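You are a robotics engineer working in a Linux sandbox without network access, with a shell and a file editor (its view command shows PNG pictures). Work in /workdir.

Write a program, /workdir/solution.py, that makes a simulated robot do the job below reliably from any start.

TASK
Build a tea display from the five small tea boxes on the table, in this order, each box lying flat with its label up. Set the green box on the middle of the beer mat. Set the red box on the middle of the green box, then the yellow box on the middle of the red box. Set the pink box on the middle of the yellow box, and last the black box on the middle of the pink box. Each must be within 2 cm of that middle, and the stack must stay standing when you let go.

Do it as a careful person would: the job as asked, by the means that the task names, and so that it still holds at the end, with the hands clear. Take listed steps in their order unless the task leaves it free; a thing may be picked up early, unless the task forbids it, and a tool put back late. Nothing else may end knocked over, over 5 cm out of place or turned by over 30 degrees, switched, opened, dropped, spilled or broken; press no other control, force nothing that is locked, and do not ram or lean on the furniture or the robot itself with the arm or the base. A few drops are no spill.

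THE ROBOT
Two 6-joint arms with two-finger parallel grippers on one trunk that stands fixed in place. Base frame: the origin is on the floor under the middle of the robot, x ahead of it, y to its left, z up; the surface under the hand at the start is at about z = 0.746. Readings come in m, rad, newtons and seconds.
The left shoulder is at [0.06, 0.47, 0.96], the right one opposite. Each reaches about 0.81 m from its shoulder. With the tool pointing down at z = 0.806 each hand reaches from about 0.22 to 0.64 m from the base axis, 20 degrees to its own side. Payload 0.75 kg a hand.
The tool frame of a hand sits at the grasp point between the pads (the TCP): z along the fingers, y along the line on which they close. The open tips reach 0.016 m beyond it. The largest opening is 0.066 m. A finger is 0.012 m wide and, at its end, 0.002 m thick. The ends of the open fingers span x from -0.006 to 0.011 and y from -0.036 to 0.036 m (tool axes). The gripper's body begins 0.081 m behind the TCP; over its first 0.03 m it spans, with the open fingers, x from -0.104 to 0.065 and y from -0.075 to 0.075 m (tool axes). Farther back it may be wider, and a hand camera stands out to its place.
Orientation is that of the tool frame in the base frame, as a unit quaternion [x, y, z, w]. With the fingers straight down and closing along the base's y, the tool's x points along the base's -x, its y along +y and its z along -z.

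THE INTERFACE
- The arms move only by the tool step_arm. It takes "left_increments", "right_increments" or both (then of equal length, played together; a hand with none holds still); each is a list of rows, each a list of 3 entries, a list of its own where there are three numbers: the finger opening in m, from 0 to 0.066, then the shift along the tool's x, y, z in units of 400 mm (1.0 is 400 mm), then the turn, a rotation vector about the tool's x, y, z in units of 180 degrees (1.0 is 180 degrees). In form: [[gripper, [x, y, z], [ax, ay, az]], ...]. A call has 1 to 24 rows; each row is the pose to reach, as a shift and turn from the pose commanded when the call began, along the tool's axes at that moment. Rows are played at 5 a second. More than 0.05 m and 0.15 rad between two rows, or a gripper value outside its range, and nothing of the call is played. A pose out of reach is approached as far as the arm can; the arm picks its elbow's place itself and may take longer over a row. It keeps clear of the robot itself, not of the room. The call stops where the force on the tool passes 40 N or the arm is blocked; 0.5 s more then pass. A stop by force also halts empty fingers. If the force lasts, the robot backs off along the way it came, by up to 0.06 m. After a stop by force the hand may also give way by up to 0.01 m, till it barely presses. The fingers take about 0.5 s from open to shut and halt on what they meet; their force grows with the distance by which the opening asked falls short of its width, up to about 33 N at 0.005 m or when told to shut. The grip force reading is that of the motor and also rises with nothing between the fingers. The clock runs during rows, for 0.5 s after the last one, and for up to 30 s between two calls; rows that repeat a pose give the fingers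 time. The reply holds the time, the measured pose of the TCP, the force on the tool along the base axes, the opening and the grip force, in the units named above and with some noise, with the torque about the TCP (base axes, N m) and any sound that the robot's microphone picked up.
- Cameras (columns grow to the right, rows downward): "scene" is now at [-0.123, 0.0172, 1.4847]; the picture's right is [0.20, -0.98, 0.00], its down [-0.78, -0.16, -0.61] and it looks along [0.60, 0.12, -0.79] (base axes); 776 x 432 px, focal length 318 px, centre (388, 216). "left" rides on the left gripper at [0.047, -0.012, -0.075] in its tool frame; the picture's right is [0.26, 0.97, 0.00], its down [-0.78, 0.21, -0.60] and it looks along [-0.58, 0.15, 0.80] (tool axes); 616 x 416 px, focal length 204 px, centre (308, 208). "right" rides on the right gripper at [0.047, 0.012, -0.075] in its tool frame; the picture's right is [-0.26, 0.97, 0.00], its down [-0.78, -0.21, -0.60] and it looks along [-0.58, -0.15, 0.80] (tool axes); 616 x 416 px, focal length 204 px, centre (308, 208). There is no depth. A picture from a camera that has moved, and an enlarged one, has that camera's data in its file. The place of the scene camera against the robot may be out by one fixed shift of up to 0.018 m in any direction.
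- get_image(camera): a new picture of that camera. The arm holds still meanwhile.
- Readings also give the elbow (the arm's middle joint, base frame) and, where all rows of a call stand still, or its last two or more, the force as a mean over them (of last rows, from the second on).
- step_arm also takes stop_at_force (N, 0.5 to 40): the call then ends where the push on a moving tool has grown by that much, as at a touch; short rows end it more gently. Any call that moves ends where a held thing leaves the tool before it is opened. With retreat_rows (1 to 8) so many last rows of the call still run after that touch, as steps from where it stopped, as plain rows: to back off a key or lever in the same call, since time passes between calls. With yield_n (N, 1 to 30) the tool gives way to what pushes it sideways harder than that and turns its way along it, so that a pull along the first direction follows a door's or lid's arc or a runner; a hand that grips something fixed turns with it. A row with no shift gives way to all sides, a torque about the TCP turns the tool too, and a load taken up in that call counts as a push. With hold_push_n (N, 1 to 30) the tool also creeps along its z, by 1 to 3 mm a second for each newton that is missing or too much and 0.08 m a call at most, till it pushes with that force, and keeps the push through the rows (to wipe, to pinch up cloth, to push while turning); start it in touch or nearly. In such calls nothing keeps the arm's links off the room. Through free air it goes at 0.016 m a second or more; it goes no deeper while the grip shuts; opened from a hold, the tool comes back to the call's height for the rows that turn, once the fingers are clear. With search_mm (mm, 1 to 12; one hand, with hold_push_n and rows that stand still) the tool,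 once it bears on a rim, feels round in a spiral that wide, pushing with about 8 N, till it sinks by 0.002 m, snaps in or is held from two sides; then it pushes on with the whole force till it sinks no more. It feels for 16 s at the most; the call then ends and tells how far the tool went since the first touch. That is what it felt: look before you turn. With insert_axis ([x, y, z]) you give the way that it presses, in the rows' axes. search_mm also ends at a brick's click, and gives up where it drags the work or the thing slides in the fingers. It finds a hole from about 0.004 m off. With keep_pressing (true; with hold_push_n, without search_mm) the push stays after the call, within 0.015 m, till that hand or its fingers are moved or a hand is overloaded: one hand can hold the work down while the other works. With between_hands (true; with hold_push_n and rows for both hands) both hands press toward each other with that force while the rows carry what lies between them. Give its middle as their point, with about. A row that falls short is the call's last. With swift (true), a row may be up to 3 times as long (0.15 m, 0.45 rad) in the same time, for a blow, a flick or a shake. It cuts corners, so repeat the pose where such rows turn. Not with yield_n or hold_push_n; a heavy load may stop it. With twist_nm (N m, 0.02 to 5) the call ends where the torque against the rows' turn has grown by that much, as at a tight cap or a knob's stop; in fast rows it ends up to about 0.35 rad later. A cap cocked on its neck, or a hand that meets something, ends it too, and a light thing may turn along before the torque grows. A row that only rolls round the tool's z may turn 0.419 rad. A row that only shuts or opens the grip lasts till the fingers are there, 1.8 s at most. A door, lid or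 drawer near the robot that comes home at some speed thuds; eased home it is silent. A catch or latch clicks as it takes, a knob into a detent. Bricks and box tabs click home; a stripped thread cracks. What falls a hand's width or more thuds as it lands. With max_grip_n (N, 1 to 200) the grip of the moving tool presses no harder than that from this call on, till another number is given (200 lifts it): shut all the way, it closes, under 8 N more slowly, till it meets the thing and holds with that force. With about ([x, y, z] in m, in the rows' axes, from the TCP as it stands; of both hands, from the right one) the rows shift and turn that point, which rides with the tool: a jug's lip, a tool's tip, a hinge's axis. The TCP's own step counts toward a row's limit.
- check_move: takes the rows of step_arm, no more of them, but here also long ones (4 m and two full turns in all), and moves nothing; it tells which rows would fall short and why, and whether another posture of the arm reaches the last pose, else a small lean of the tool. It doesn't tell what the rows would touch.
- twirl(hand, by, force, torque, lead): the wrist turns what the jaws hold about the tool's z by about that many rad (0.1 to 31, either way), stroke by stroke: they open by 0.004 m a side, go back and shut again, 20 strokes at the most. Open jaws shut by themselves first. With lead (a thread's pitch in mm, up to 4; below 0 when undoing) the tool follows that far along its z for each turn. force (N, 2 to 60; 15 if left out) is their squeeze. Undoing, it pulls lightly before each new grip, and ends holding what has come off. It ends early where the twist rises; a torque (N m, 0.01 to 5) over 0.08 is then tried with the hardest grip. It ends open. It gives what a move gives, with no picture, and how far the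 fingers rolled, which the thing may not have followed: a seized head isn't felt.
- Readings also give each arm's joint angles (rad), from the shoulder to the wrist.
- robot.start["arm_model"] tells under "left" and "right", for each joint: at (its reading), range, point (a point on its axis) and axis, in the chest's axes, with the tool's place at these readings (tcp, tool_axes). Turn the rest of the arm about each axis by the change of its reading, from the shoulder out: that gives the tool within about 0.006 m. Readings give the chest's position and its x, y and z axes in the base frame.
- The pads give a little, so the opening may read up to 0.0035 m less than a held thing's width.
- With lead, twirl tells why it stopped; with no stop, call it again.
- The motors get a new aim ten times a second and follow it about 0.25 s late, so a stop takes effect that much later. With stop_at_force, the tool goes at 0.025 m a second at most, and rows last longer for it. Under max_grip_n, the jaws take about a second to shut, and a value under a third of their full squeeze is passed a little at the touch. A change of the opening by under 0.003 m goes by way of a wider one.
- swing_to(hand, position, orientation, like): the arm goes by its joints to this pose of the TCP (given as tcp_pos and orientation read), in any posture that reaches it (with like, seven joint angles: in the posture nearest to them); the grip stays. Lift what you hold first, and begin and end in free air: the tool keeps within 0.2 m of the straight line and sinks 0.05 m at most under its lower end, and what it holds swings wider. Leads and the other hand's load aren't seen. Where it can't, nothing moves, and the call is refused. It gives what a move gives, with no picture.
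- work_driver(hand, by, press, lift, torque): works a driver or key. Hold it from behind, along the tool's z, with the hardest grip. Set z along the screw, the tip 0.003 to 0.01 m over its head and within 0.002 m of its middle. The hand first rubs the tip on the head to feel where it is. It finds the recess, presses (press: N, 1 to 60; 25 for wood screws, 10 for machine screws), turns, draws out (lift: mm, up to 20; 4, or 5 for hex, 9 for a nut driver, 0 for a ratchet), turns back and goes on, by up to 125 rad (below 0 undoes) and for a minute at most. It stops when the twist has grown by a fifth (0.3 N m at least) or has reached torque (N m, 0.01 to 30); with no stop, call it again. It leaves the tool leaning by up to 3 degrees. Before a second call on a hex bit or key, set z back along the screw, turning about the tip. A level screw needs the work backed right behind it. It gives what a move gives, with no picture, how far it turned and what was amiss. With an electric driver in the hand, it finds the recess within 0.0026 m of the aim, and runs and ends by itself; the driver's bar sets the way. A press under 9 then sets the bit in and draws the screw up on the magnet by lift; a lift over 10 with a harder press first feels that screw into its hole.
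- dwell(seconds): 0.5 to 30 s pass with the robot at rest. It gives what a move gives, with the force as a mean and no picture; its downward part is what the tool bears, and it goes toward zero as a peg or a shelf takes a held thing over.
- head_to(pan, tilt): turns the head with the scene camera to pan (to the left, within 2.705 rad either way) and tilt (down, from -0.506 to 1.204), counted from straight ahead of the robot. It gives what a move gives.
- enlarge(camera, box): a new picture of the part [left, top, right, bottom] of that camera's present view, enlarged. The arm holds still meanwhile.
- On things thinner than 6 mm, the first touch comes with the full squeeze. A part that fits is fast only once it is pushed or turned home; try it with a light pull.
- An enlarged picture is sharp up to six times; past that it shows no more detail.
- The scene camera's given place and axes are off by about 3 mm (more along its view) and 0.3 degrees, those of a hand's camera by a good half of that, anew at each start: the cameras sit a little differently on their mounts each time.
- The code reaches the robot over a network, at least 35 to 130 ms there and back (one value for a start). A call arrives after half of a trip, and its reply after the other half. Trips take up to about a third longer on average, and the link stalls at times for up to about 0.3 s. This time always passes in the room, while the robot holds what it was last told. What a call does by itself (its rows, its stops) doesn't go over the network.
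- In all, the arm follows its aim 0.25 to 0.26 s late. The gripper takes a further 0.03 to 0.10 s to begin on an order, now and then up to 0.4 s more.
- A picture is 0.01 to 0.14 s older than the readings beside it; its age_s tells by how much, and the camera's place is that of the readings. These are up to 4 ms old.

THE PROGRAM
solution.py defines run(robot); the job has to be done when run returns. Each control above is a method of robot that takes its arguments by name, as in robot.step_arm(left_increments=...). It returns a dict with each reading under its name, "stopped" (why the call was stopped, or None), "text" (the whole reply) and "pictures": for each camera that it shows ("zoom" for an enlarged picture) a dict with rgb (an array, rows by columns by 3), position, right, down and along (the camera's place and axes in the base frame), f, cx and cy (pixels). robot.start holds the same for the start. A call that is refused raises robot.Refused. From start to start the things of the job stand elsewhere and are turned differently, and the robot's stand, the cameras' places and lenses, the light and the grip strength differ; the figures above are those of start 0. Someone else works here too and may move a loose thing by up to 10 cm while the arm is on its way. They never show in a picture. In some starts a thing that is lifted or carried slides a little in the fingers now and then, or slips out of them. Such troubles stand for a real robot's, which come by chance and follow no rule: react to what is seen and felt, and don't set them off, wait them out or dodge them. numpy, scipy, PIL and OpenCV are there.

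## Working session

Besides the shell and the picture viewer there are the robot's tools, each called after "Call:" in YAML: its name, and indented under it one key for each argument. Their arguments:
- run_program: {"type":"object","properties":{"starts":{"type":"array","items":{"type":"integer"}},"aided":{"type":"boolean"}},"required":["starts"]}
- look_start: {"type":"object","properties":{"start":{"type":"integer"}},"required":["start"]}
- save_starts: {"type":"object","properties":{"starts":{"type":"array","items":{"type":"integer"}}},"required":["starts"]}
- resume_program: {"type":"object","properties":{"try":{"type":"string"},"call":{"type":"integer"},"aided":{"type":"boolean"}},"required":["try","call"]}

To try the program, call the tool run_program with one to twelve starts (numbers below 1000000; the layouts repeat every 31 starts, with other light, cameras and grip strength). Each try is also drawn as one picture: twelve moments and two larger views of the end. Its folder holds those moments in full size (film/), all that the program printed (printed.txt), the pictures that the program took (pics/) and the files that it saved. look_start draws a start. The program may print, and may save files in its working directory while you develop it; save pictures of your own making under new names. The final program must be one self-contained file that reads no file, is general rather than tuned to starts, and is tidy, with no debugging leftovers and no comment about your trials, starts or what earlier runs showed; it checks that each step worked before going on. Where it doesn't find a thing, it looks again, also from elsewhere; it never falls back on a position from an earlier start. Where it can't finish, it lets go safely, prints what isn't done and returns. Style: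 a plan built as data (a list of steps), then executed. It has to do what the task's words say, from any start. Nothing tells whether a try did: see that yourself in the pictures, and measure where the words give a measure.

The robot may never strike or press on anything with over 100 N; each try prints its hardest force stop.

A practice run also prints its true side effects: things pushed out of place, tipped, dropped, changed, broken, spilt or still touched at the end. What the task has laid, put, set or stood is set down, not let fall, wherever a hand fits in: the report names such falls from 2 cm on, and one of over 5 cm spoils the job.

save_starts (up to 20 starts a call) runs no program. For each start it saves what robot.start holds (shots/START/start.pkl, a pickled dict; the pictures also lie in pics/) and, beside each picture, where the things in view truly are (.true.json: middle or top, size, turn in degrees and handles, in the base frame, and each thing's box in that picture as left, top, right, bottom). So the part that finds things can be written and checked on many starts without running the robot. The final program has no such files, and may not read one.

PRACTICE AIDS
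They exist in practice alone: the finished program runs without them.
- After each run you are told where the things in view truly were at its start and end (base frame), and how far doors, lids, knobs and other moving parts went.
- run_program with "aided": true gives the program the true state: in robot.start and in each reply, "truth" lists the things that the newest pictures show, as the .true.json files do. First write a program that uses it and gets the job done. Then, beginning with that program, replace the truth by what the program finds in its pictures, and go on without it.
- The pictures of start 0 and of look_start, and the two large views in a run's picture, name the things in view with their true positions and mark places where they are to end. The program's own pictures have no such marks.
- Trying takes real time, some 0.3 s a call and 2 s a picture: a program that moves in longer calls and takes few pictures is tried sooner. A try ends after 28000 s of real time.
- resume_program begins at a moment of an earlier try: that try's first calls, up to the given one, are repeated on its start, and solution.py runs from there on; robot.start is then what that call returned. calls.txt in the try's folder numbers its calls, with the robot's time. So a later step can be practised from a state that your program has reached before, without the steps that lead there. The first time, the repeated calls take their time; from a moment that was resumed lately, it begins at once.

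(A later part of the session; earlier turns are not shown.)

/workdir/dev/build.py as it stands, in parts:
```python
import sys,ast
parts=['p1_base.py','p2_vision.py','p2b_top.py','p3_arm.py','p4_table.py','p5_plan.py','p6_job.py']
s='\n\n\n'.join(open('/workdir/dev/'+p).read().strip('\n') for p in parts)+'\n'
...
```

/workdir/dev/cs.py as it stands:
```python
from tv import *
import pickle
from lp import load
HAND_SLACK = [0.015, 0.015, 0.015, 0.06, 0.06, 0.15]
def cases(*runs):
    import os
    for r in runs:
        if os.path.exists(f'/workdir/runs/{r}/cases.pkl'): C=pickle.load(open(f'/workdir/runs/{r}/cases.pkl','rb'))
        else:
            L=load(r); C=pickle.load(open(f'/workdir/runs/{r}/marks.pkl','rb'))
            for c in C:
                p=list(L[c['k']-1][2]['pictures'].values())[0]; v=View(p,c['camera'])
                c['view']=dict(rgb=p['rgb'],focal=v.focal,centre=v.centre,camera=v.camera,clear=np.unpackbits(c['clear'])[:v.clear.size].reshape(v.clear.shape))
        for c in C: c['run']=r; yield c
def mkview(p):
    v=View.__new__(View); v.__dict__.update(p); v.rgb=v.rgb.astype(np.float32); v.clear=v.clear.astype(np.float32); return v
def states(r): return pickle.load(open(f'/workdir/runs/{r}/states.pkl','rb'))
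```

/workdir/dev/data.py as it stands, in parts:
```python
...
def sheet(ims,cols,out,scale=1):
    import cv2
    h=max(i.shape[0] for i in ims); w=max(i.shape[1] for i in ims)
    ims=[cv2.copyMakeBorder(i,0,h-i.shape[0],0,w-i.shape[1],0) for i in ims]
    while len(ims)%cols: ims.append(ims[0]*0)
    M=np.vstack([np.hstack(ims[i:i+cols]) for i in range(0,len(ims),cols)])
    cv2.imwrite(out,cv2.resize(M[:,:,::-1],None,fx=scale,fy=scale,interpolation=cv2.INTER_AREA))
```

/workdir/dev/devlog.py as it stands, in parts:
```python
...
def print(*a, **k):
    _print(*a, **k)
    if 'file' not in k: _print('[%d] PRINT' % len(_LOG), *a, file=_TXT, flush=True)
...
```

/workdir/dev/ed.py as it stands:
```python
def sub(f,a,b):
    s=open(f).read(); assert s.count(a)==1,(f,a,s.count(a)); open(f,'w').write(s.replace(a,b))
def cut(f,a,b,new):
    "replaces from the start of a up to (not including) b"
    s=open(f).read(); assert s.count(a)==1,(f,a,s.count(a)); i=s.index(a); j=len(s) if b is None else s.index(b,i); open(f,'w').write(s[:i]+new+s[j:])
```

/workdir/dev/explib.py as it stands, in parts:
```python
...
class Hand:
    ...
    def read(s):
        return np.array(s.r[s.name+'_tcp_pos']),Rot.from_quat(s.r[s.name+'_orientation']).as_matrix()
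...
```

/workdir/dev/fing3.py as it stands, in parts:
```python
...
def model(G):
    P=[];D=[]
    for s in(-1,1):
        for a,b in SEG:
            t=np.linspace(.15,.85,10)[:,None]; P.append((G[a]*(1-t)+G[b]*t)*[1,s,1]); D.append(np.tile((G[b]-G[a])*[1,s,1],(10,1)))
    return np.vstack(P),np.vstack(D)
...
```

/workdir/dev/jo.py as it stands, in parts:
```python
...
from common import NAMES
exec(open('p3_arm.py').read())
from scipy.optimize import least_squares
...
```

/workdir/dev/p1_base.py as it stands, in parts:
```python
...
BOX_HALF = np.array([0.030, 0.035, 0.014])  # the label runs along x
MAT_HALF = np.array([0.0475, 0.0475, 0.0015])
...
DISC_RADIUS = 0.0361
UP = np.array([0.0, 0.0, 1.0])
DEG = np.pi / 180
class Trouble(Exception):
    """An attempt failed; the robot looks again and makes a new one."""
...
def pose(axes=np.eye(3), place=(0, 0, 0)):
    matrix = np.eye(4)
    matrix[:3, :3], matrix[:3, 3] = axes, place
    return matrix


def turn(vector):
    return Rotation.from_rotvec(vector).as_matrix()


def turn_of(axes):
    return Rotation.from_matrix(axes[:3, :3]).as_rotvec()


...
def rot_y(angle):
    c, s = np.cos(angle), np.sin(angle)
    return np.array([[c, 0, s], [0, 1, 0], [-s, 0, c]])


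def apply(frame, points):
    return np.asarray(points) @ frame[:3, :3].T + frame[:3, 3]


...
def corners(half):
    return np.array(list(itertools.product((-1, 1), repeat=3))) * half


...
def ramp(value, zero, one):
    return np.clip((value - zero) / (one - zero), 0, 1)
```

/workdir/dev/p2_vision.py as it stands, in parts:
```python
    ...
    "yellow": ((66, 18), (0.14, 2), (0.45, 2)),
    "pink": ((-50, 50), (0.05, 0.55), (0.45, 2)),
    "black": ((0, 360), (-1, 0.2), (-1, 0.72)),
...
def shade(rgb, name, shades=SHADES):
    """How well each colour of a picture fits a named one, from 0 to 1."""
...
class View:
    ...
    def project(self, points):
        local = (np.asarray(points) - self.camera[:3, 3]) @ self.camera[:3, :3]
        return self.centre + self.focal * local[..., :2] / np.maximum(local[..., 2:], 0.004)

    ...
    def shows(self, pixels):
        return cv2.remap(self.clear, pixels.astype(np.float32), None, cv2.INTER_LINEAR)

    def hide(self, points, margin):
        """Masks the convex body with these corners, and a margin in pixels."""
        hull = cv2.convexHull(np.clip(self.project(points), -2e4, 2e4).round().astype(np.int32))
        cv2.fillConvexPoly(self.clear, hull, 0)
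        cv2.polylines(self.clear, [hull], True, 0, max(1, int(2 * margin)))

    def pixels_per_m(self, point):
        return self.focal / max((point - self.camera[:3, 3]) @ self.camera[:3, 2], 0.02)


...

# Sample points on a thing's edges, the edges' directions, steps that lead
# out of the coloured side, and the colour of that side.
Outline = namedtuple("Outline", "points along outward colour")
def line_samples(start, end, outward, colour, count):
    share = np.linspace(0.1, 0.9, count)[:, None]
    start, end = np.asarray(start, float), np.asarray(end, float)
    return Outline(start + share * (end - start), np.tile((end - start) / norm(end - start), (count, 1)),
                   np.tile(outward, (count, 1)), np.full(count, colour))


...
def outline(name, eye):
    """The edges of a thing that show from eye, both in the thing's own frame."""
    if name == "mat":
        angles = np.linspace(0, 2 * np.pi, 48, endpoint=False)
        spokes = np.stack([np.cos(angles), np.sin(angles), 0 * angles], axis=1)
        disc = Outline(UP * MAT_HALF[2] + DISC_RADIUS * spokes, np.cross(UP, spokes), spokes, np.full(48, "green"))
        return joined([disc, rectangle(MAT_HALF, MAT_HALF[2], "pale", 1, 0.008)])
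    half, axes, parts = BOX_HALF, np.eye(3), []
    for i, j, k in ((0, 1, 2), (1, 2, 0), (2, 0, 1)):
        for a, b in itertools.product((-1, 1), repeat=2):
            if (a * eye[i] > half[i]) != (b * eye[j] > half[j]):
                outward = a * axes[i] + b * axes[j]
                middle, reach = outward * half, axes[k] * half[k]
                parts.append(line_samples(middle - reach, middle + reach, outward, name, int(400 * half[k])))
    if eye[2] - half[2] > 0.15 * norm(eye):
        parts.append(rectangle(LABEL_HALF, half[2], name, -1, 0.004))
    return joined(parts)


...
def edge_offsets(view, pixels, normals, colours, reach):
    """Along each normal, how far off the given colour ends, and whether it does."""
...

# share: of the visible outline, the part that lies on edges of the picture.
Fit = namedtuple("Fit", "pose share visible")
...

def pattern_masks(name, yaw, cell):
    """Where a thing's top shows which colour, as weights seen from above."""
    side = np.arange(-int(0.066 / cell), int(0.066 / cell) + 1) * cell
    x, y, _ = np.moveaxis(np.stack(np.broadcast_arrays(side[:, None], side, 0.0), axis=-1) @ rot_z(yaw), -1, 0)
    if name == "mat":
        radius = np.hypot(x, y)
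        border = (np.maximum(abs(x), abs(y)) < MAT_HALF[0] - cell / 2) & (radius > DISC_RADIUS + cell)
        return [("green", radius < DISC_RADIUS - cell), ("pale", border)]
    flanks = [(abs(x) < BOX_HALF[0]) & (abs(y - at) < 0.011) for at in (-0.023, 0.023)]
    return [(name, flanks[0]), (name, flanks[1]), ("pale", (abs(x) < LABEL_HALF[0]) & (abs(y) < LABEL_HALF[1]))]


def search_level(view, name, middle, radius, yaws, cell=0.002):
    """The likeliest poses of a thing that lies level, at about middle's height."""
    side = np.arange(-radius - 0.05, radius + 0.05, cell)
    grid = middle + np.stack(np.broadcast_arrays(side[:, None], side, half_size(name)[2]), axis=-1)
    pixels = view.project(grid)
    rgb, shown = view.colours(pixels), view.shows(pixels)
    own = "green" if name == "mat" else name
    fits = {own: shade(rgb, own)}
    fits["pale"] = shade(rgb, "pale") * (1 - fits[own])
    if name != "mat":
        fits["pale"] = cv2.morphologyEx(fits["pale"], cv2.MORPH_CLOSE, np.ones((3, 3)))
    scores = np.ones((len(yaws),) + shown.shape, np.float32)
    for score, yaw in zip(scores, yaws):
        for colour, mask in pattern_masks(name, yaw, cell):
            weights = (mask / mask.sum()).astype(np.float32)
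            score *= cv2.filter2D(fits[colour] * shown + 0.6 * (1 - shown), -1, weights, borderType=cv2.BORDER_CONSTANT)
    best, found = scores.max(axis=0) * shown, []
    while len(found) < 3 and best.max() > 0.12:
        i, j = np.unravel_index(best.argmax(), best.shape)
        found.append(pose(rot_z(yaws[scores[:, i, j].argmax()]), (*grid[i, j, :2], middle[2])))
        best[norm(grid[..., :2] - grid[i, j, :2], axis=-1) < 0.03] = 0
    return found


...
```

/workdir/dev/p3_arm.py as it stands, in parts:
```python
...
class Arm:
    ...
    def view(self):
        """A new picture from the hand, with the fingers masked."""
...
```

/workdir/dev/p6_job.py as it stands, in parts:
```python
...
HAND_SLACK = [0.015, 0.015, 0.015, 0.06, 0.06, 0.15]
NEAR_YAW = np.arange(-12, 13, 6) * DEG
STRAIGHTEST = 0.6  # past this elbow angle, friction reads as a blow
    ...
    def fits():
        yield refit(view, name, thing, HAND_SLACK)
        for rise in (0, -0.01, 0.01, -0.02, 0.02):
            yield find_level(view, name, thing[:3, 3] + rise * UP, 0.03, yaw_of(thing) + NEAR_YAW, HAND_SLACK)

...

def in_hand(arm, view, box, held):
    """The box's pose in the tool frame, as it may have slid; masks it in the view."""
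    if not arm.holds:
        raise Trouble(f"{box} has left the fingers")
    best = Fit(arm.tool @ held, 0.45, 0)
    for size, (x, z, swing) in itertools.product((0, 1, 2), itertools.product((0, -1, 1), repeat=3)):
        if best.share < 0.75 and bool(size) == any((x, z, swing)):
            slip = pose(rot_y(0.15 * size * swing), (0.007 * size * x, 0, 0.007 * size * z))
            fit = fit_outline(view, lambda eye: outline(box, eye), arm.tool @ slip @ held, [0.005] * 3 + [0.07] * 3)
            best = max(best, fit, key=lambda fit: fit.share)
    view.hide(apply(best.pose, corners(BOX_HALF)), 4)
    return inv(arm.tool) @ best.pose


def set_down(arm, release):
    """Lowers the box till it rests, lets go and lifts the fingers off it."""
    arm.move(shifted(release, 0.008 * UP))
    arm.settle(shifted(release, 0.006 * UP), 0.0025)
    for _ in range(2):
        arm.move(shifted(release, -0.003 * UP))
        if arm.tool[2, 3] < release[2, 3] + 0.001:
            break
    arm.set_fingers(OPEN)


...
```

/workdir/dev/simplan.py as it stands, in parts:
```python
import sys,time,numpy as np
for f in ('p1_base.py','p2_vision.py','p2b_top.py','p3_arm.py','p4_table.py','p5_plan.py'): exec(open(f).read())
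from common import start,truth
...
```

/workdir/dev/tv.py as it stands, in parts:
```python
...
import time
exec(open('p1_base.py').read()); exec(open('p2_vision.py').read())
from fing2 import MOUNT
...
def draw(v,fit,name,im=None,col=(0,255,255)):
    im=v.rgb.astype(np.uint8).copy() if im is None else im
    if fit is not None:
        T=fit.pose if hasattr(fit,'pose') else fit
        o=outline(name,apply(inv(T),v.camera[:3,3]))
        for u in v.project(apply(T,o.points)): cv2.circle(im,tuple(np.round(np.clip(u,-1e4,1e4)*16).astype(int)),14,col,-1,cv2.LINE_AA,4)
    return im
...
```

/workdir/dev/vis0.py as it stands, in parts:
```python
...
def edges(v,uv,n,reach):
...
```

View /workdir/dev/a.png

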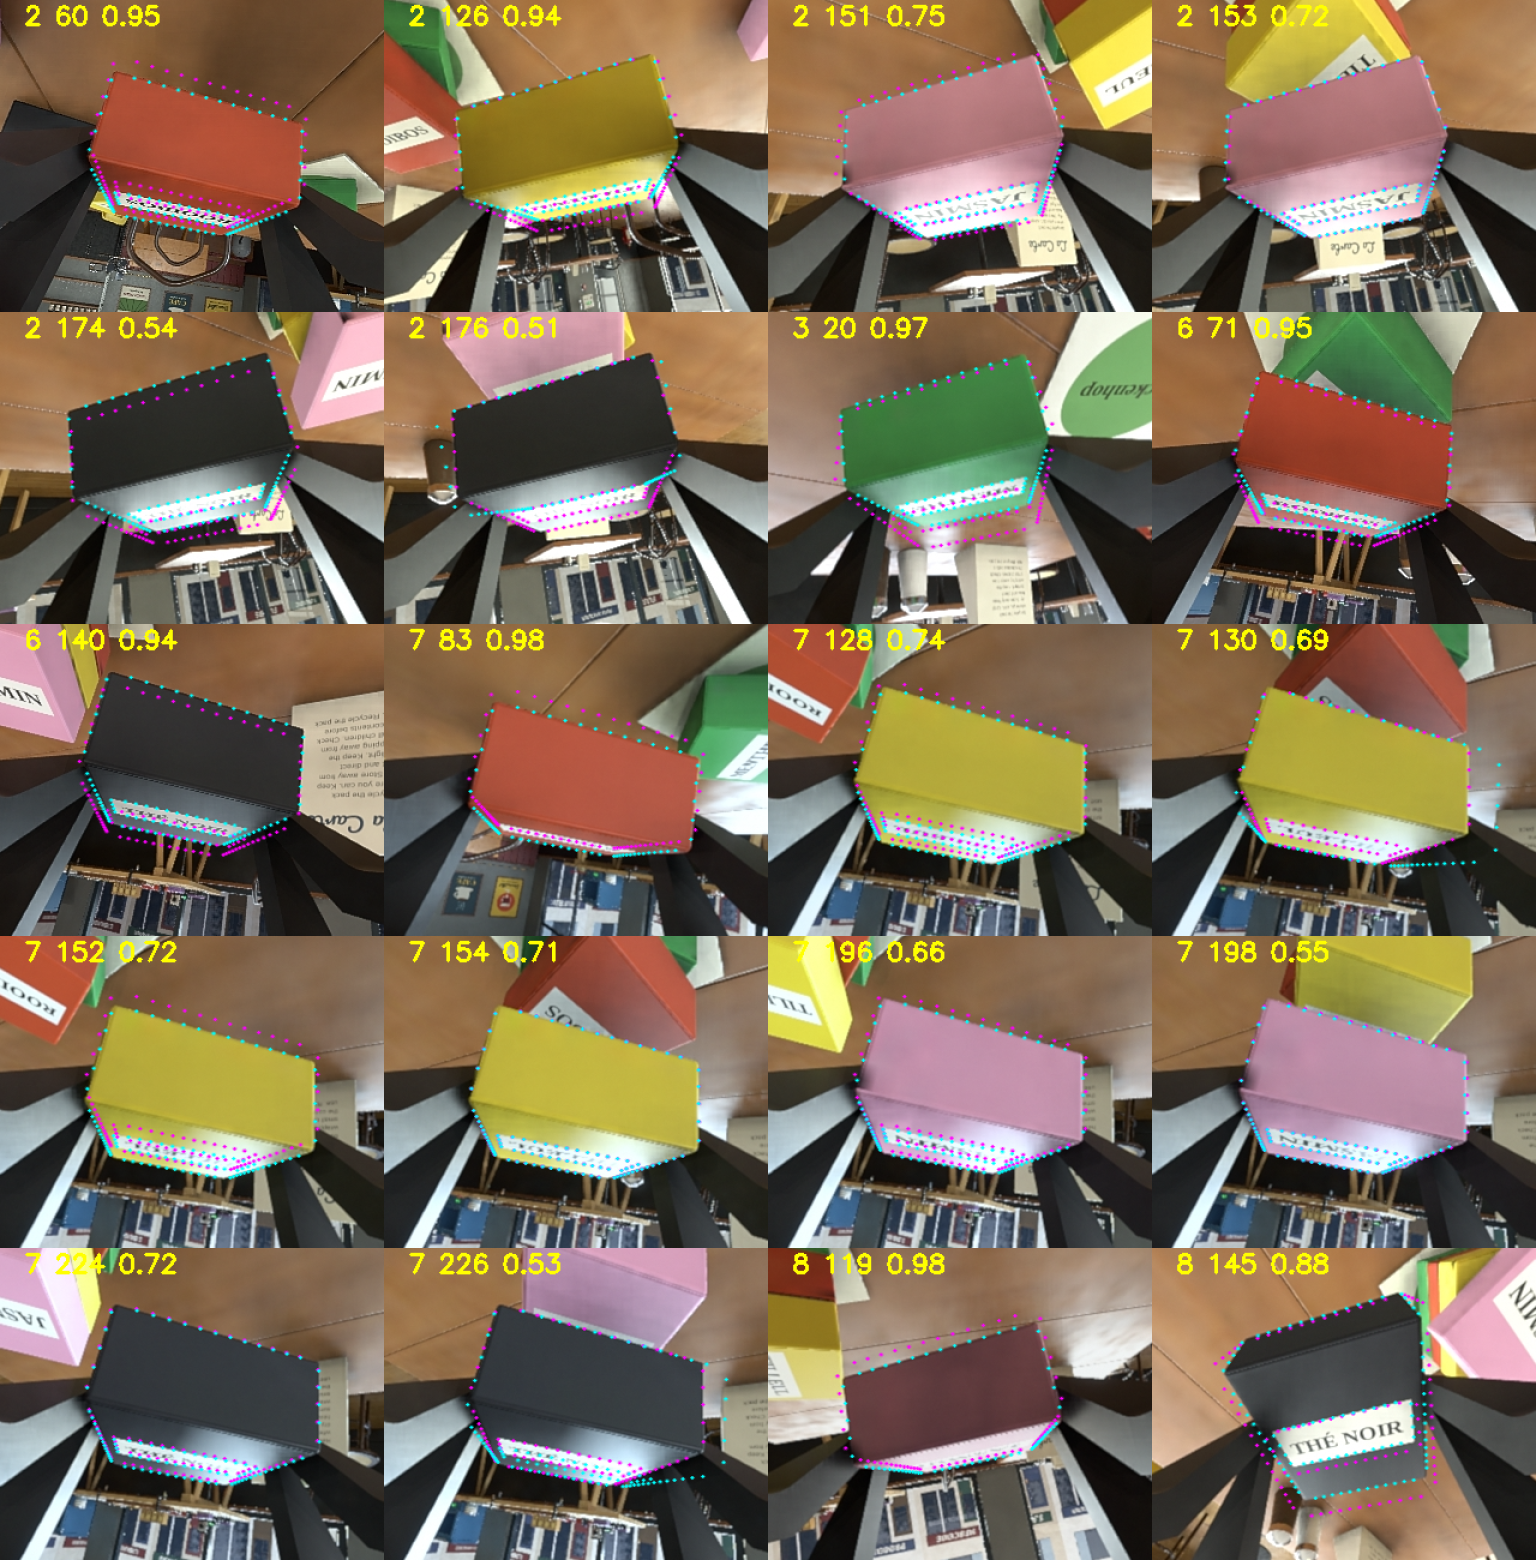

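```bash
cd /workdir/dev && python3 - <<'E'
from ed import *
sub('p2_vision.py','''# Sample points on a thing's edges, the edges' directions, steps that lead
# out of the coloured side, and the colour of that side.''','''# Sample points on a thing's edges, the piece of edge that each stands for, steps
# that lead out of the coloured side, and the colour of that side.''')
sub('p2_vision.py',"np.tile((end - start) / norm(end - start), (count, 1)),","np.tile((end - start) / count, (count, 1)),")
sub('p2_vision.py','''        disc = Outline(UP * MAT_HALF[2] + DISC_RADIUS * spokes, np.cross(UP, spokes), spokes, np.full(48, "green"))''','''        pieces = np.cross(UP, spokes) * DISC_RADIUS * angles[1]
        disc = Outline(UP * MAT_HALF[2] + DISC_RADIUS * spokes, pieces, spokes, np.full(48, "green"))''')
cut('p2_vision.py','# share: of the visible','def pattern_masks','''# length: the pixels of the outline that lie on edges of the picture; share: their
# part of the visible outline; visible: the part of the outline that is not hidden.
Fit = namedtuple("Fit", "pose length share visible")


def fit_outline(view, model, guess, slack, reach=0.005):
    """Moves a thing's pose till its outline lies on the picture's edges.

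    model(eye) gives the outline; slack is how far the guess may be out, in
    shift along and turn about its own axes.
    """
    change, frame, stiffness = np.zeros(6), guess, 1 / np.square(slack)
    for span in np.geomspace(max(reach * view.pixels_per_m(guess[:3, 3]), 3), 2, 7):
        shape = model(apply(inv(frame), view.camera[:3, 3]))
        pixels = view.project(apply(frame, shape.points))
        pieces = view.project(apply(frame, shape.points + shape.along / 20)) - pixels
        outward = view.project(apply(frame, shape.points + 1e-4 * shape.outward)) - pixels
        lengths = norm(pieces, axis=1) + 1e-9
        normals = pieces[:, ::-1] * (1, -1) / lengths[:, None]
        normals[(normals * outward).sum(axis=1) < 0] *= -1
        visible = view.shows(pixels[None])[0] > 0.99
        offsets, found = edge_offsets(view, pixels, normals, shape.colour, np.ceil(span))
        targets = pixels + offsets[:, None] * normals
        found &= visible & (view.shows(targets[None])[0] > 0.99)
        for _ in range(3):
            points = apply(frame, shape.points)
            pixels = view.project(points)
            misses = ((targets - pixels) * normals).sum(axis=1)
            by_shift = np.stack([((view.project(points + 1e-5 * axis) - pixels) * normals).sum(axis=1) / 1e-5
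                                 for axis in frame[:3, :3].T], axis=1)
            slope = np.hstack([by_shift, np.cross(shape.points, by_shift)])
            weight = found / (1 + (misses / (0.35 * span)) ** 2) ** 2 / span ** 2
            change += np.linalg.solve(slope.T * weight @ slope + np.diag(stiffness),
                                      slope.T * weight @ misses - stiffness * change)
            frame = guess @ pose(turn(change[3:]), change[:3])
    close = found & (abs(misses) < max(1.2, 0.0005 * view.pixels_per_m(frame[:3, 3])))
    return Fit(frame, 20 * lengths[close].sum(), lengths[close].sum() / (lengths[visible].sum() + 1e-9), visible.mean())


''')
sub('p2_vision.py','''"pink": ((-50, 50), (0.05, 0.55), (0.45, 2)),''','''"pink": ((-50, 50), (0.03, 0.55), (0.45, 2)),''')
sub('p2_vision.py','''    fits["pale"] = shade(rgb, "pale") * (1 - fits[own])
''','''    fits["pale"] = shade(rgb, "pale") * (1 - fits[own])
    if name == "pink":  # so light a colour may be overexposed
        fits[own] = np.maximum(fits[own], 0.6 * ramp(rgb[..., ::2].min(axis=-1), 235, 250) * (1.2 - shade(rgb[..., ::-1], "green")) / 1.2)
''')
sub('p2_vision.py','''0.6 * ramp(rgb[..., ::2].min(axis=-1), 235, 250) * (1.2 - shade(rgb[..., ::-1], "green")) / 1.2)''','''ramp(rgb[..., ::2].min(axis=-1), 235, 250) * ramp(rgb[..., 1], 275, 245))''')
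cut('p6_job.py','def in_hand','def set_down','''def in_hand(arm, view, box, held):
    """The box's pose in the tool frame, as it may have slid; masks it in the view."""
    if not arm.holds:
        raise Trouble(f"{box} has left the fingers")
    best = Fit(arm.tool @ held, 300, 0, 0)
    for size, (x, z, swing) in itertools.product((0, 1, 2), itertools.product((0, -1, 1), repeat=3)):
        if best.share < 0.85 - 0.25 * (size == 2) and bool(size) == any((x, z, swing)):
            slip = pose(rot_y(0.12 * size * swing), (0.006 * size * x, 0, 0.006 * size * z))
            fit = fit_outline(view, lambda eye: outline(box, eye), arm.tool @ slip @ held, HELD_SLACK)
            best = max(best, fit._replace(length=fit.length * (1 - 0.04 * size)), key=lambda fit: fit.length)
    view.hide(apply(best.pose, corners(BOX_HALF)), 4)
    return inv(arm.tool) @ best.pose


''')
sub('p6_job.py',"NEAR_YAW =","HELD_SLACK = [0.001, 0.005, 0.005, 0.08, 0.02, 0.02]\nNEAR_YAW =")
E
cat > ih.py <<'E'
from cs import *
import sys,time
exec(open('p2b_top.py').read());exec(open('p3_arm.py').read()); src=open('p6_job.py').read(); exec(src[:src.index('def set_down')])
class A: holds=True
ims=[]; S=[]
for c in cases(*sys.argv[1:]):
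    if c['kind']=='held':
        v=mkview(c['view']); n=c['name']; A.tool=c['tool']; t0=time.time()
        h=in_hand(A,v,n,c['held']); dt=time.time()-t0; T=c['tool']@h; v=mkview(c['view'])
        f=fit_outline(v,lambda e:outline(n,e),T,HELD_SLACK,.002); S.append((f.share,f.length,dt))
        if f.share<.7 or norm((h-c['fit'])[:3,3])>.0015:
            print(c['run'],c['k'],n,'%.2f %d'%(f.share,f.length),(h-c['held'])[:3,3]*1e3,turn_of(h@inv(c['held']))/DEG,'vs old',(h-c['fit'])[:3,3]*1e3)
            im=draw(v,c['tool']@c['held'],n,col=(255,0,255)); im=draw(v,T,n,im); cv2.putText(im,'%s %d %.2f'%(c['run'][9:],c['k'],f.share),(170,60),0,.7,(255,255,0),2); ims.append(im[40:300,150:470])
print(np.percentile(S,[0,5,20,50,100],axis=0))
if ims: sheet(ims[:20],4,'a.png',1.2)
E
python3 ih.py 007_start5 008_start{2,3,4,6,7,8}; python3 tv.py | cut -c1-130 | tail -8
cat > /workdir/solution.py <<'E'
def run(robot):
    r=robot.check_move(right_increments=[[0.066,[0.1,0,0.2],[0,0,0]],[0.066,[0.35,0,0.52],[0,0,0]],[0.066,[-2,0,0.2],[0,0,0]],[0.066,[0,0,0.1],[0,0,0]]])
    print({k:v for k,v in r.items() if k!='pictures'})
    r=robot.check_move(right_increments=[[0.066,[0.0,0,0.2],[0,0,0]]])
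    print({k:v for k,v in r.items() if k!='pictures'})
    try: robot.swing_to(hand='right',position=[2,0,1],orientation=[0,1,0,0])
    except robot.Refused as e: print(repr(e))
E
```

```text
008_start2 174 black 0.58 405 [ 3.44 -0.3   4.01] [-0.08  2.28  0.02] vs old [ 0.09  0.36 -0.48]
008_start2 176 black 0.60 418 [-0.1   0.2  -0.54] [-0.25 -0.37 -0.11] vs old [-5.9   0.11  0.15]
008_start7 130 yellow 0.73 499 [-0.04  0.03  0.04] [-0.02 -0.07  0.06] vs old [-3.18 -2.24  8.01]
008_start7 198 pink 0.70 465 [-0.46 -0.09  0.6 ] [ 0.01 -0.19 -0.18] vs old [ 0.06  0.01 -0.07]
008_start7 226 black 0.77 542 [-0.05  0.03  0.01] [-0.09  0.01 -0.03] vs old [-2.4  -1.86  6.19]
[[  0.58 322.29   0.01]
 [  0.74 387.9    0.01]
 [  0.82 528.9    0.01]
 [  0.92 628.     0.01]
 [  1.   729.49   0.35]]
004_start30 table 1.69 mean [13.52  1.8   0.04  0.98] std [1.51 1.9  0.45 0.01] share [0.95 0.99 0.98 0.98 0.98 0.98]
004_start30 things 1.67 mean [13.56  1.73  0.06  0.97] std [1.49 1.89 0.42 0.02] share [0.99 0.99 0.98 0.98 0.95 0.96]
004_start4 table 1.68 mean [11.13  4.61 -0.17  0.95] std [0.62 0.96 0.62 0.03] share [0.97 0.92 0.95 0.9  0.96 1.  ]
004_start4 things 1.67 mean [11.01  4.57 -0.11  0.96] std [0.53 0.94 0.36 0.04] share [0.97 0.94 1.   0.99 0.88 1.  ]
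004_start5 table 1.68 mean [13.69  8.71  0.2   0.96] std [2.38 2.99 0.27 0.03] share [0.92 0.93 0.98 0.95 1.   1.  ]
004_start5 things 1.7 mean [13.72  8.65  0.22  0.95] std [2.38 2.98 0.71 0.08] share [0.99 0.99 0.98 0.98 0.99 0.78]
004_start8 table 1.7 mean [ 1.97 -3.01  0.3   0.94] std [1.05 2.25 0.3  0.05] share [0.91 0.89 0.89 0.98 0.97 1.  ]
004_start8 things 1.7 mean [ 2.03 -3.11  0.34  0.92] std [1.15 2.29 0.31 0.05] share [0.95 0.89 0.85 0.93 1.   0.88]
```

View /workdir/dev/a.png

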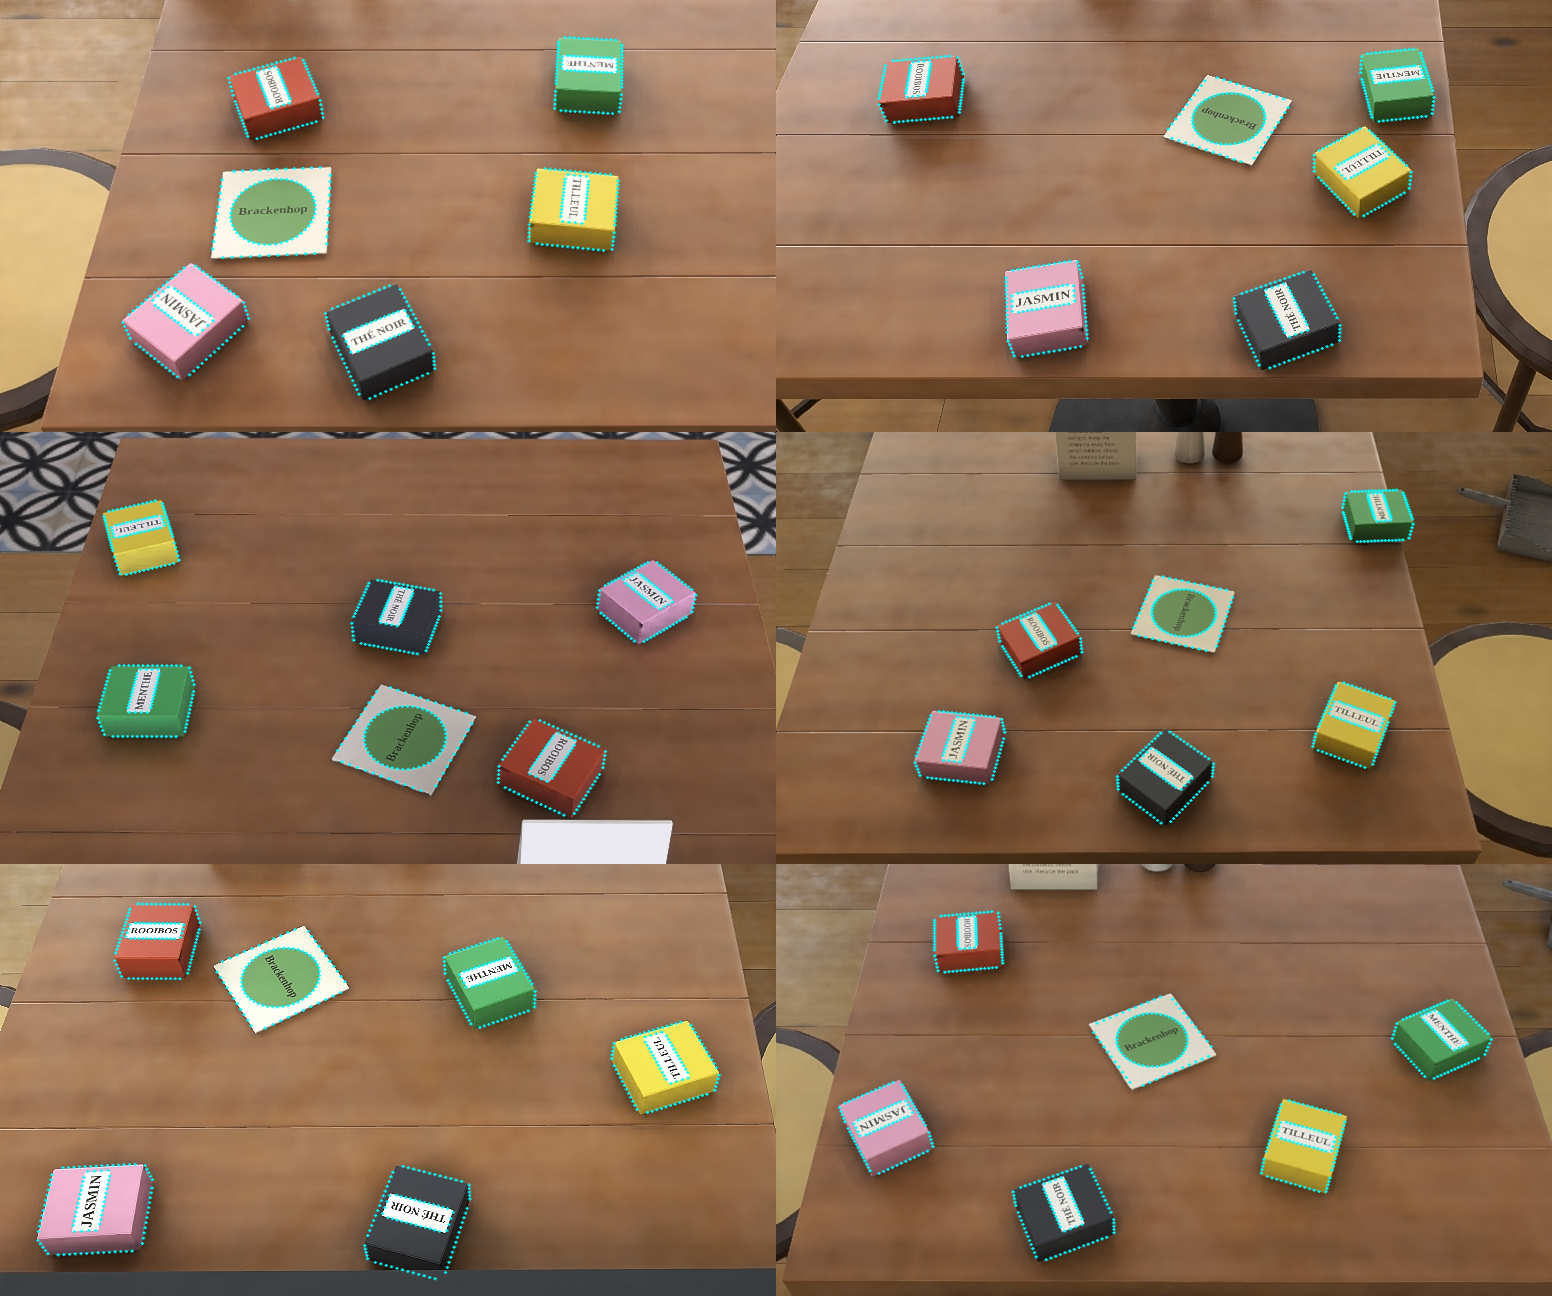

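Call:
run_program:
  starts: [8]
  aided: true

```text
start 8: the program ran to its end; ended at 0 s after 3 calls; force stops 0; side effects: none; picture: runs/009_start8/film.png
truly, at the start (base frame, m): mint packet middle [0.414, -0.438, 0.76], turned -31.0 degrees; beer mat middle [0.295, -0.353, 0.747], turned -45.0 degrees; rooibos packet middle [0.601, -0.113, 0.76], turned -130.0 degrees; linden packet middle [0.244, -0.254, 0.76], turned -38.0 degrees; jasmine packet middle [0.413, 0.031, 0.76], turned -105.0 degrees; black tea packet middle [0.3, -0.17, 0.76], turned -171.0 degrees; pepper pot middle [0.564, -0.482, 0.785], turned 45.0 degrees; salt cellar middle [0.6, -0.447, 0.785], turned 45.0 degrees; table menu middle [0.67, -0.348, 0.816], turned -135.0 degrees
truly, at the end (base frame, m): mint packet middle [0.414, -0.438, 0.76], turned -31.0 degrees; beer mat middle [0.295, -0.353, 0.747], turned -45.0 degrees; rooibos packet middle [0.601, -0.113, 0.76], turned -130.0 degrees; linden packet middle [0.244, -0.254, 0.76], turned -38.0 degrees; jasmine packet middle [0.413, 0.031, 0.76], turned -105.0 degrees; black tea packet middle [0.3, -0.17, 0.76], turned -171.0 degrees; pepper pot middle [0.564, -0.482, 0.785], turned 45.0 degrees; salt cellar middle [0.6, -0.447, 0.785], turned 45.0 degrees; table menu middle [0.67, -0.348, 0.816], turned -135.0 degrees
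, 0.003], 'yaw': -45.0, 'tilt': 0, 'foot_top_z': [0.746, 0.749]}, {'name': 'rooibos packet', 'centre': [0.601, -0.113, 0.76], 'size': [0.06, 0.07, 0.028], 'yaw': -130.0, 'tilt': 0, 'foot_top_z': [0.746, 0.774]}, {'name': 'linden packet', 'centre': [0.244, -0.254, 0.76], 'size': [0.06, 0.07, 0.028], 'yaw': -38.0, 'tilt': 0, 'foot_top_z': [0.746, 0.774]}, {'name': 'jasmine packet', 'centre': [0.413, 0.031, 0.76], 'size': [0.06, 0.07, 0.028], 'yaw': -105.0, 'tilt': 0, 'foot_top_z': [0.746, 0.774]}, {'name': 'black tea packet', 'centre': [0.3, -0.17, 0.76], 'size': [0.06, 0.07, 0.028], 'yaw': -171.0, 'tilt': 0, 'foot_top_z': [0.746, 0.774]}, {'name': 'pepper pot', 'centre': [0.564, -0.482, 0.785], 'size': [0.042, 0.042, 0.078], 'yaw': 45.0, 'tilt': 0, 'foot_top_z': [0.746, 0.824]}, {'name': 'salt cellar', 'centre': [0.6, -0.447, 0.785], 'size': [0.042, 0.042, 0.078], 'yaw': 45.0, 'tilt': 0, 'foot_top_z': [0.746, 0.824]}, {'name': 'table menu', 'centre': [0.67, -0.348, 0.816], 'size': [0.1, 0.06, 0.14], 'yaw': -135.0, 'tilt': 0, 'foot_top_z': [0.746, 0.886]}]}
{'stopped': None, 'text': 'every row is in reach', 'every row is in reach': '', 'truth': [{'name': 'mint packet', 'centre': [0.414, -0.438, 0.76], 'size': [0.06, 0.07, 0.028], 'yaw': -31.0, 'tilt': 0, 'foot_top_z': [0.746, 0.774]}, {'name': 'beer mat', 'centre': [0.295, -0.353, 0.747], 'size': [0.095, 0.095, 0.003], 'yaw': -45.0, 'tilt': 0, 'foot_top_z': [0.746, 0.749]}, {'name': 'rooibos packet', 'centre': [0.601, -0.113, 0.76], 'size': [0.06, 0.07, 0.028], 'yaw': -130.0, 'tilt': 0, 'foot_top_z': [0.746, 0.774]}, {'name': 'linden packet', 'centre': [0.244, -0.254, 0.76], 'size': [0.06, 0.07, 0.028], 'yaw': -38.0, 'tilt': 0, 'foot_top_z': [0.746, 0.774]}, {'name': 'jasmine packet', 'centre': [0.413, 0.031, 0.76], 'size':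 [0.06, 0.07, 0.028], 'yaw': -105.0, 'tilt': 0, 'foot_top_z': [0.746, 0.774]}, {'name': 'black tea packet', 'centre': [0.3, -0.17, 0.76], 'size': [0.06, 0.07, 0.028], 'yaw': -171.0, 'tilt': 0, 'foot_top_z': [0.746, 0.774]}, {'name': 'pepper pot', 'centre': [0.564, -0.482, 0.785], 'size': [0.042, 0.042, 0.078], 'yaw': 45.0, 'tilt': 0, 'foot_top_z': [0.746, 0.824]}, {'name': 'salt cellar', 'centre': [0.6, -0.447, 0.785], 'size': [0.042, 0.042, 0.078], 'yaw': 45.0, 'tilt': 0, 'foot_top_z': [0.746, 0.824]}, {'name': 'table menu', 'centre': [0.67, -0.348, 0.816], 'size': [0.1, 0.06, 0.14], 'yaw': -135.0, 'tilt': 0, 'foot_top_z': [0.746, 0.886]}]}
Refused('it found no way there; nothing moved')
```

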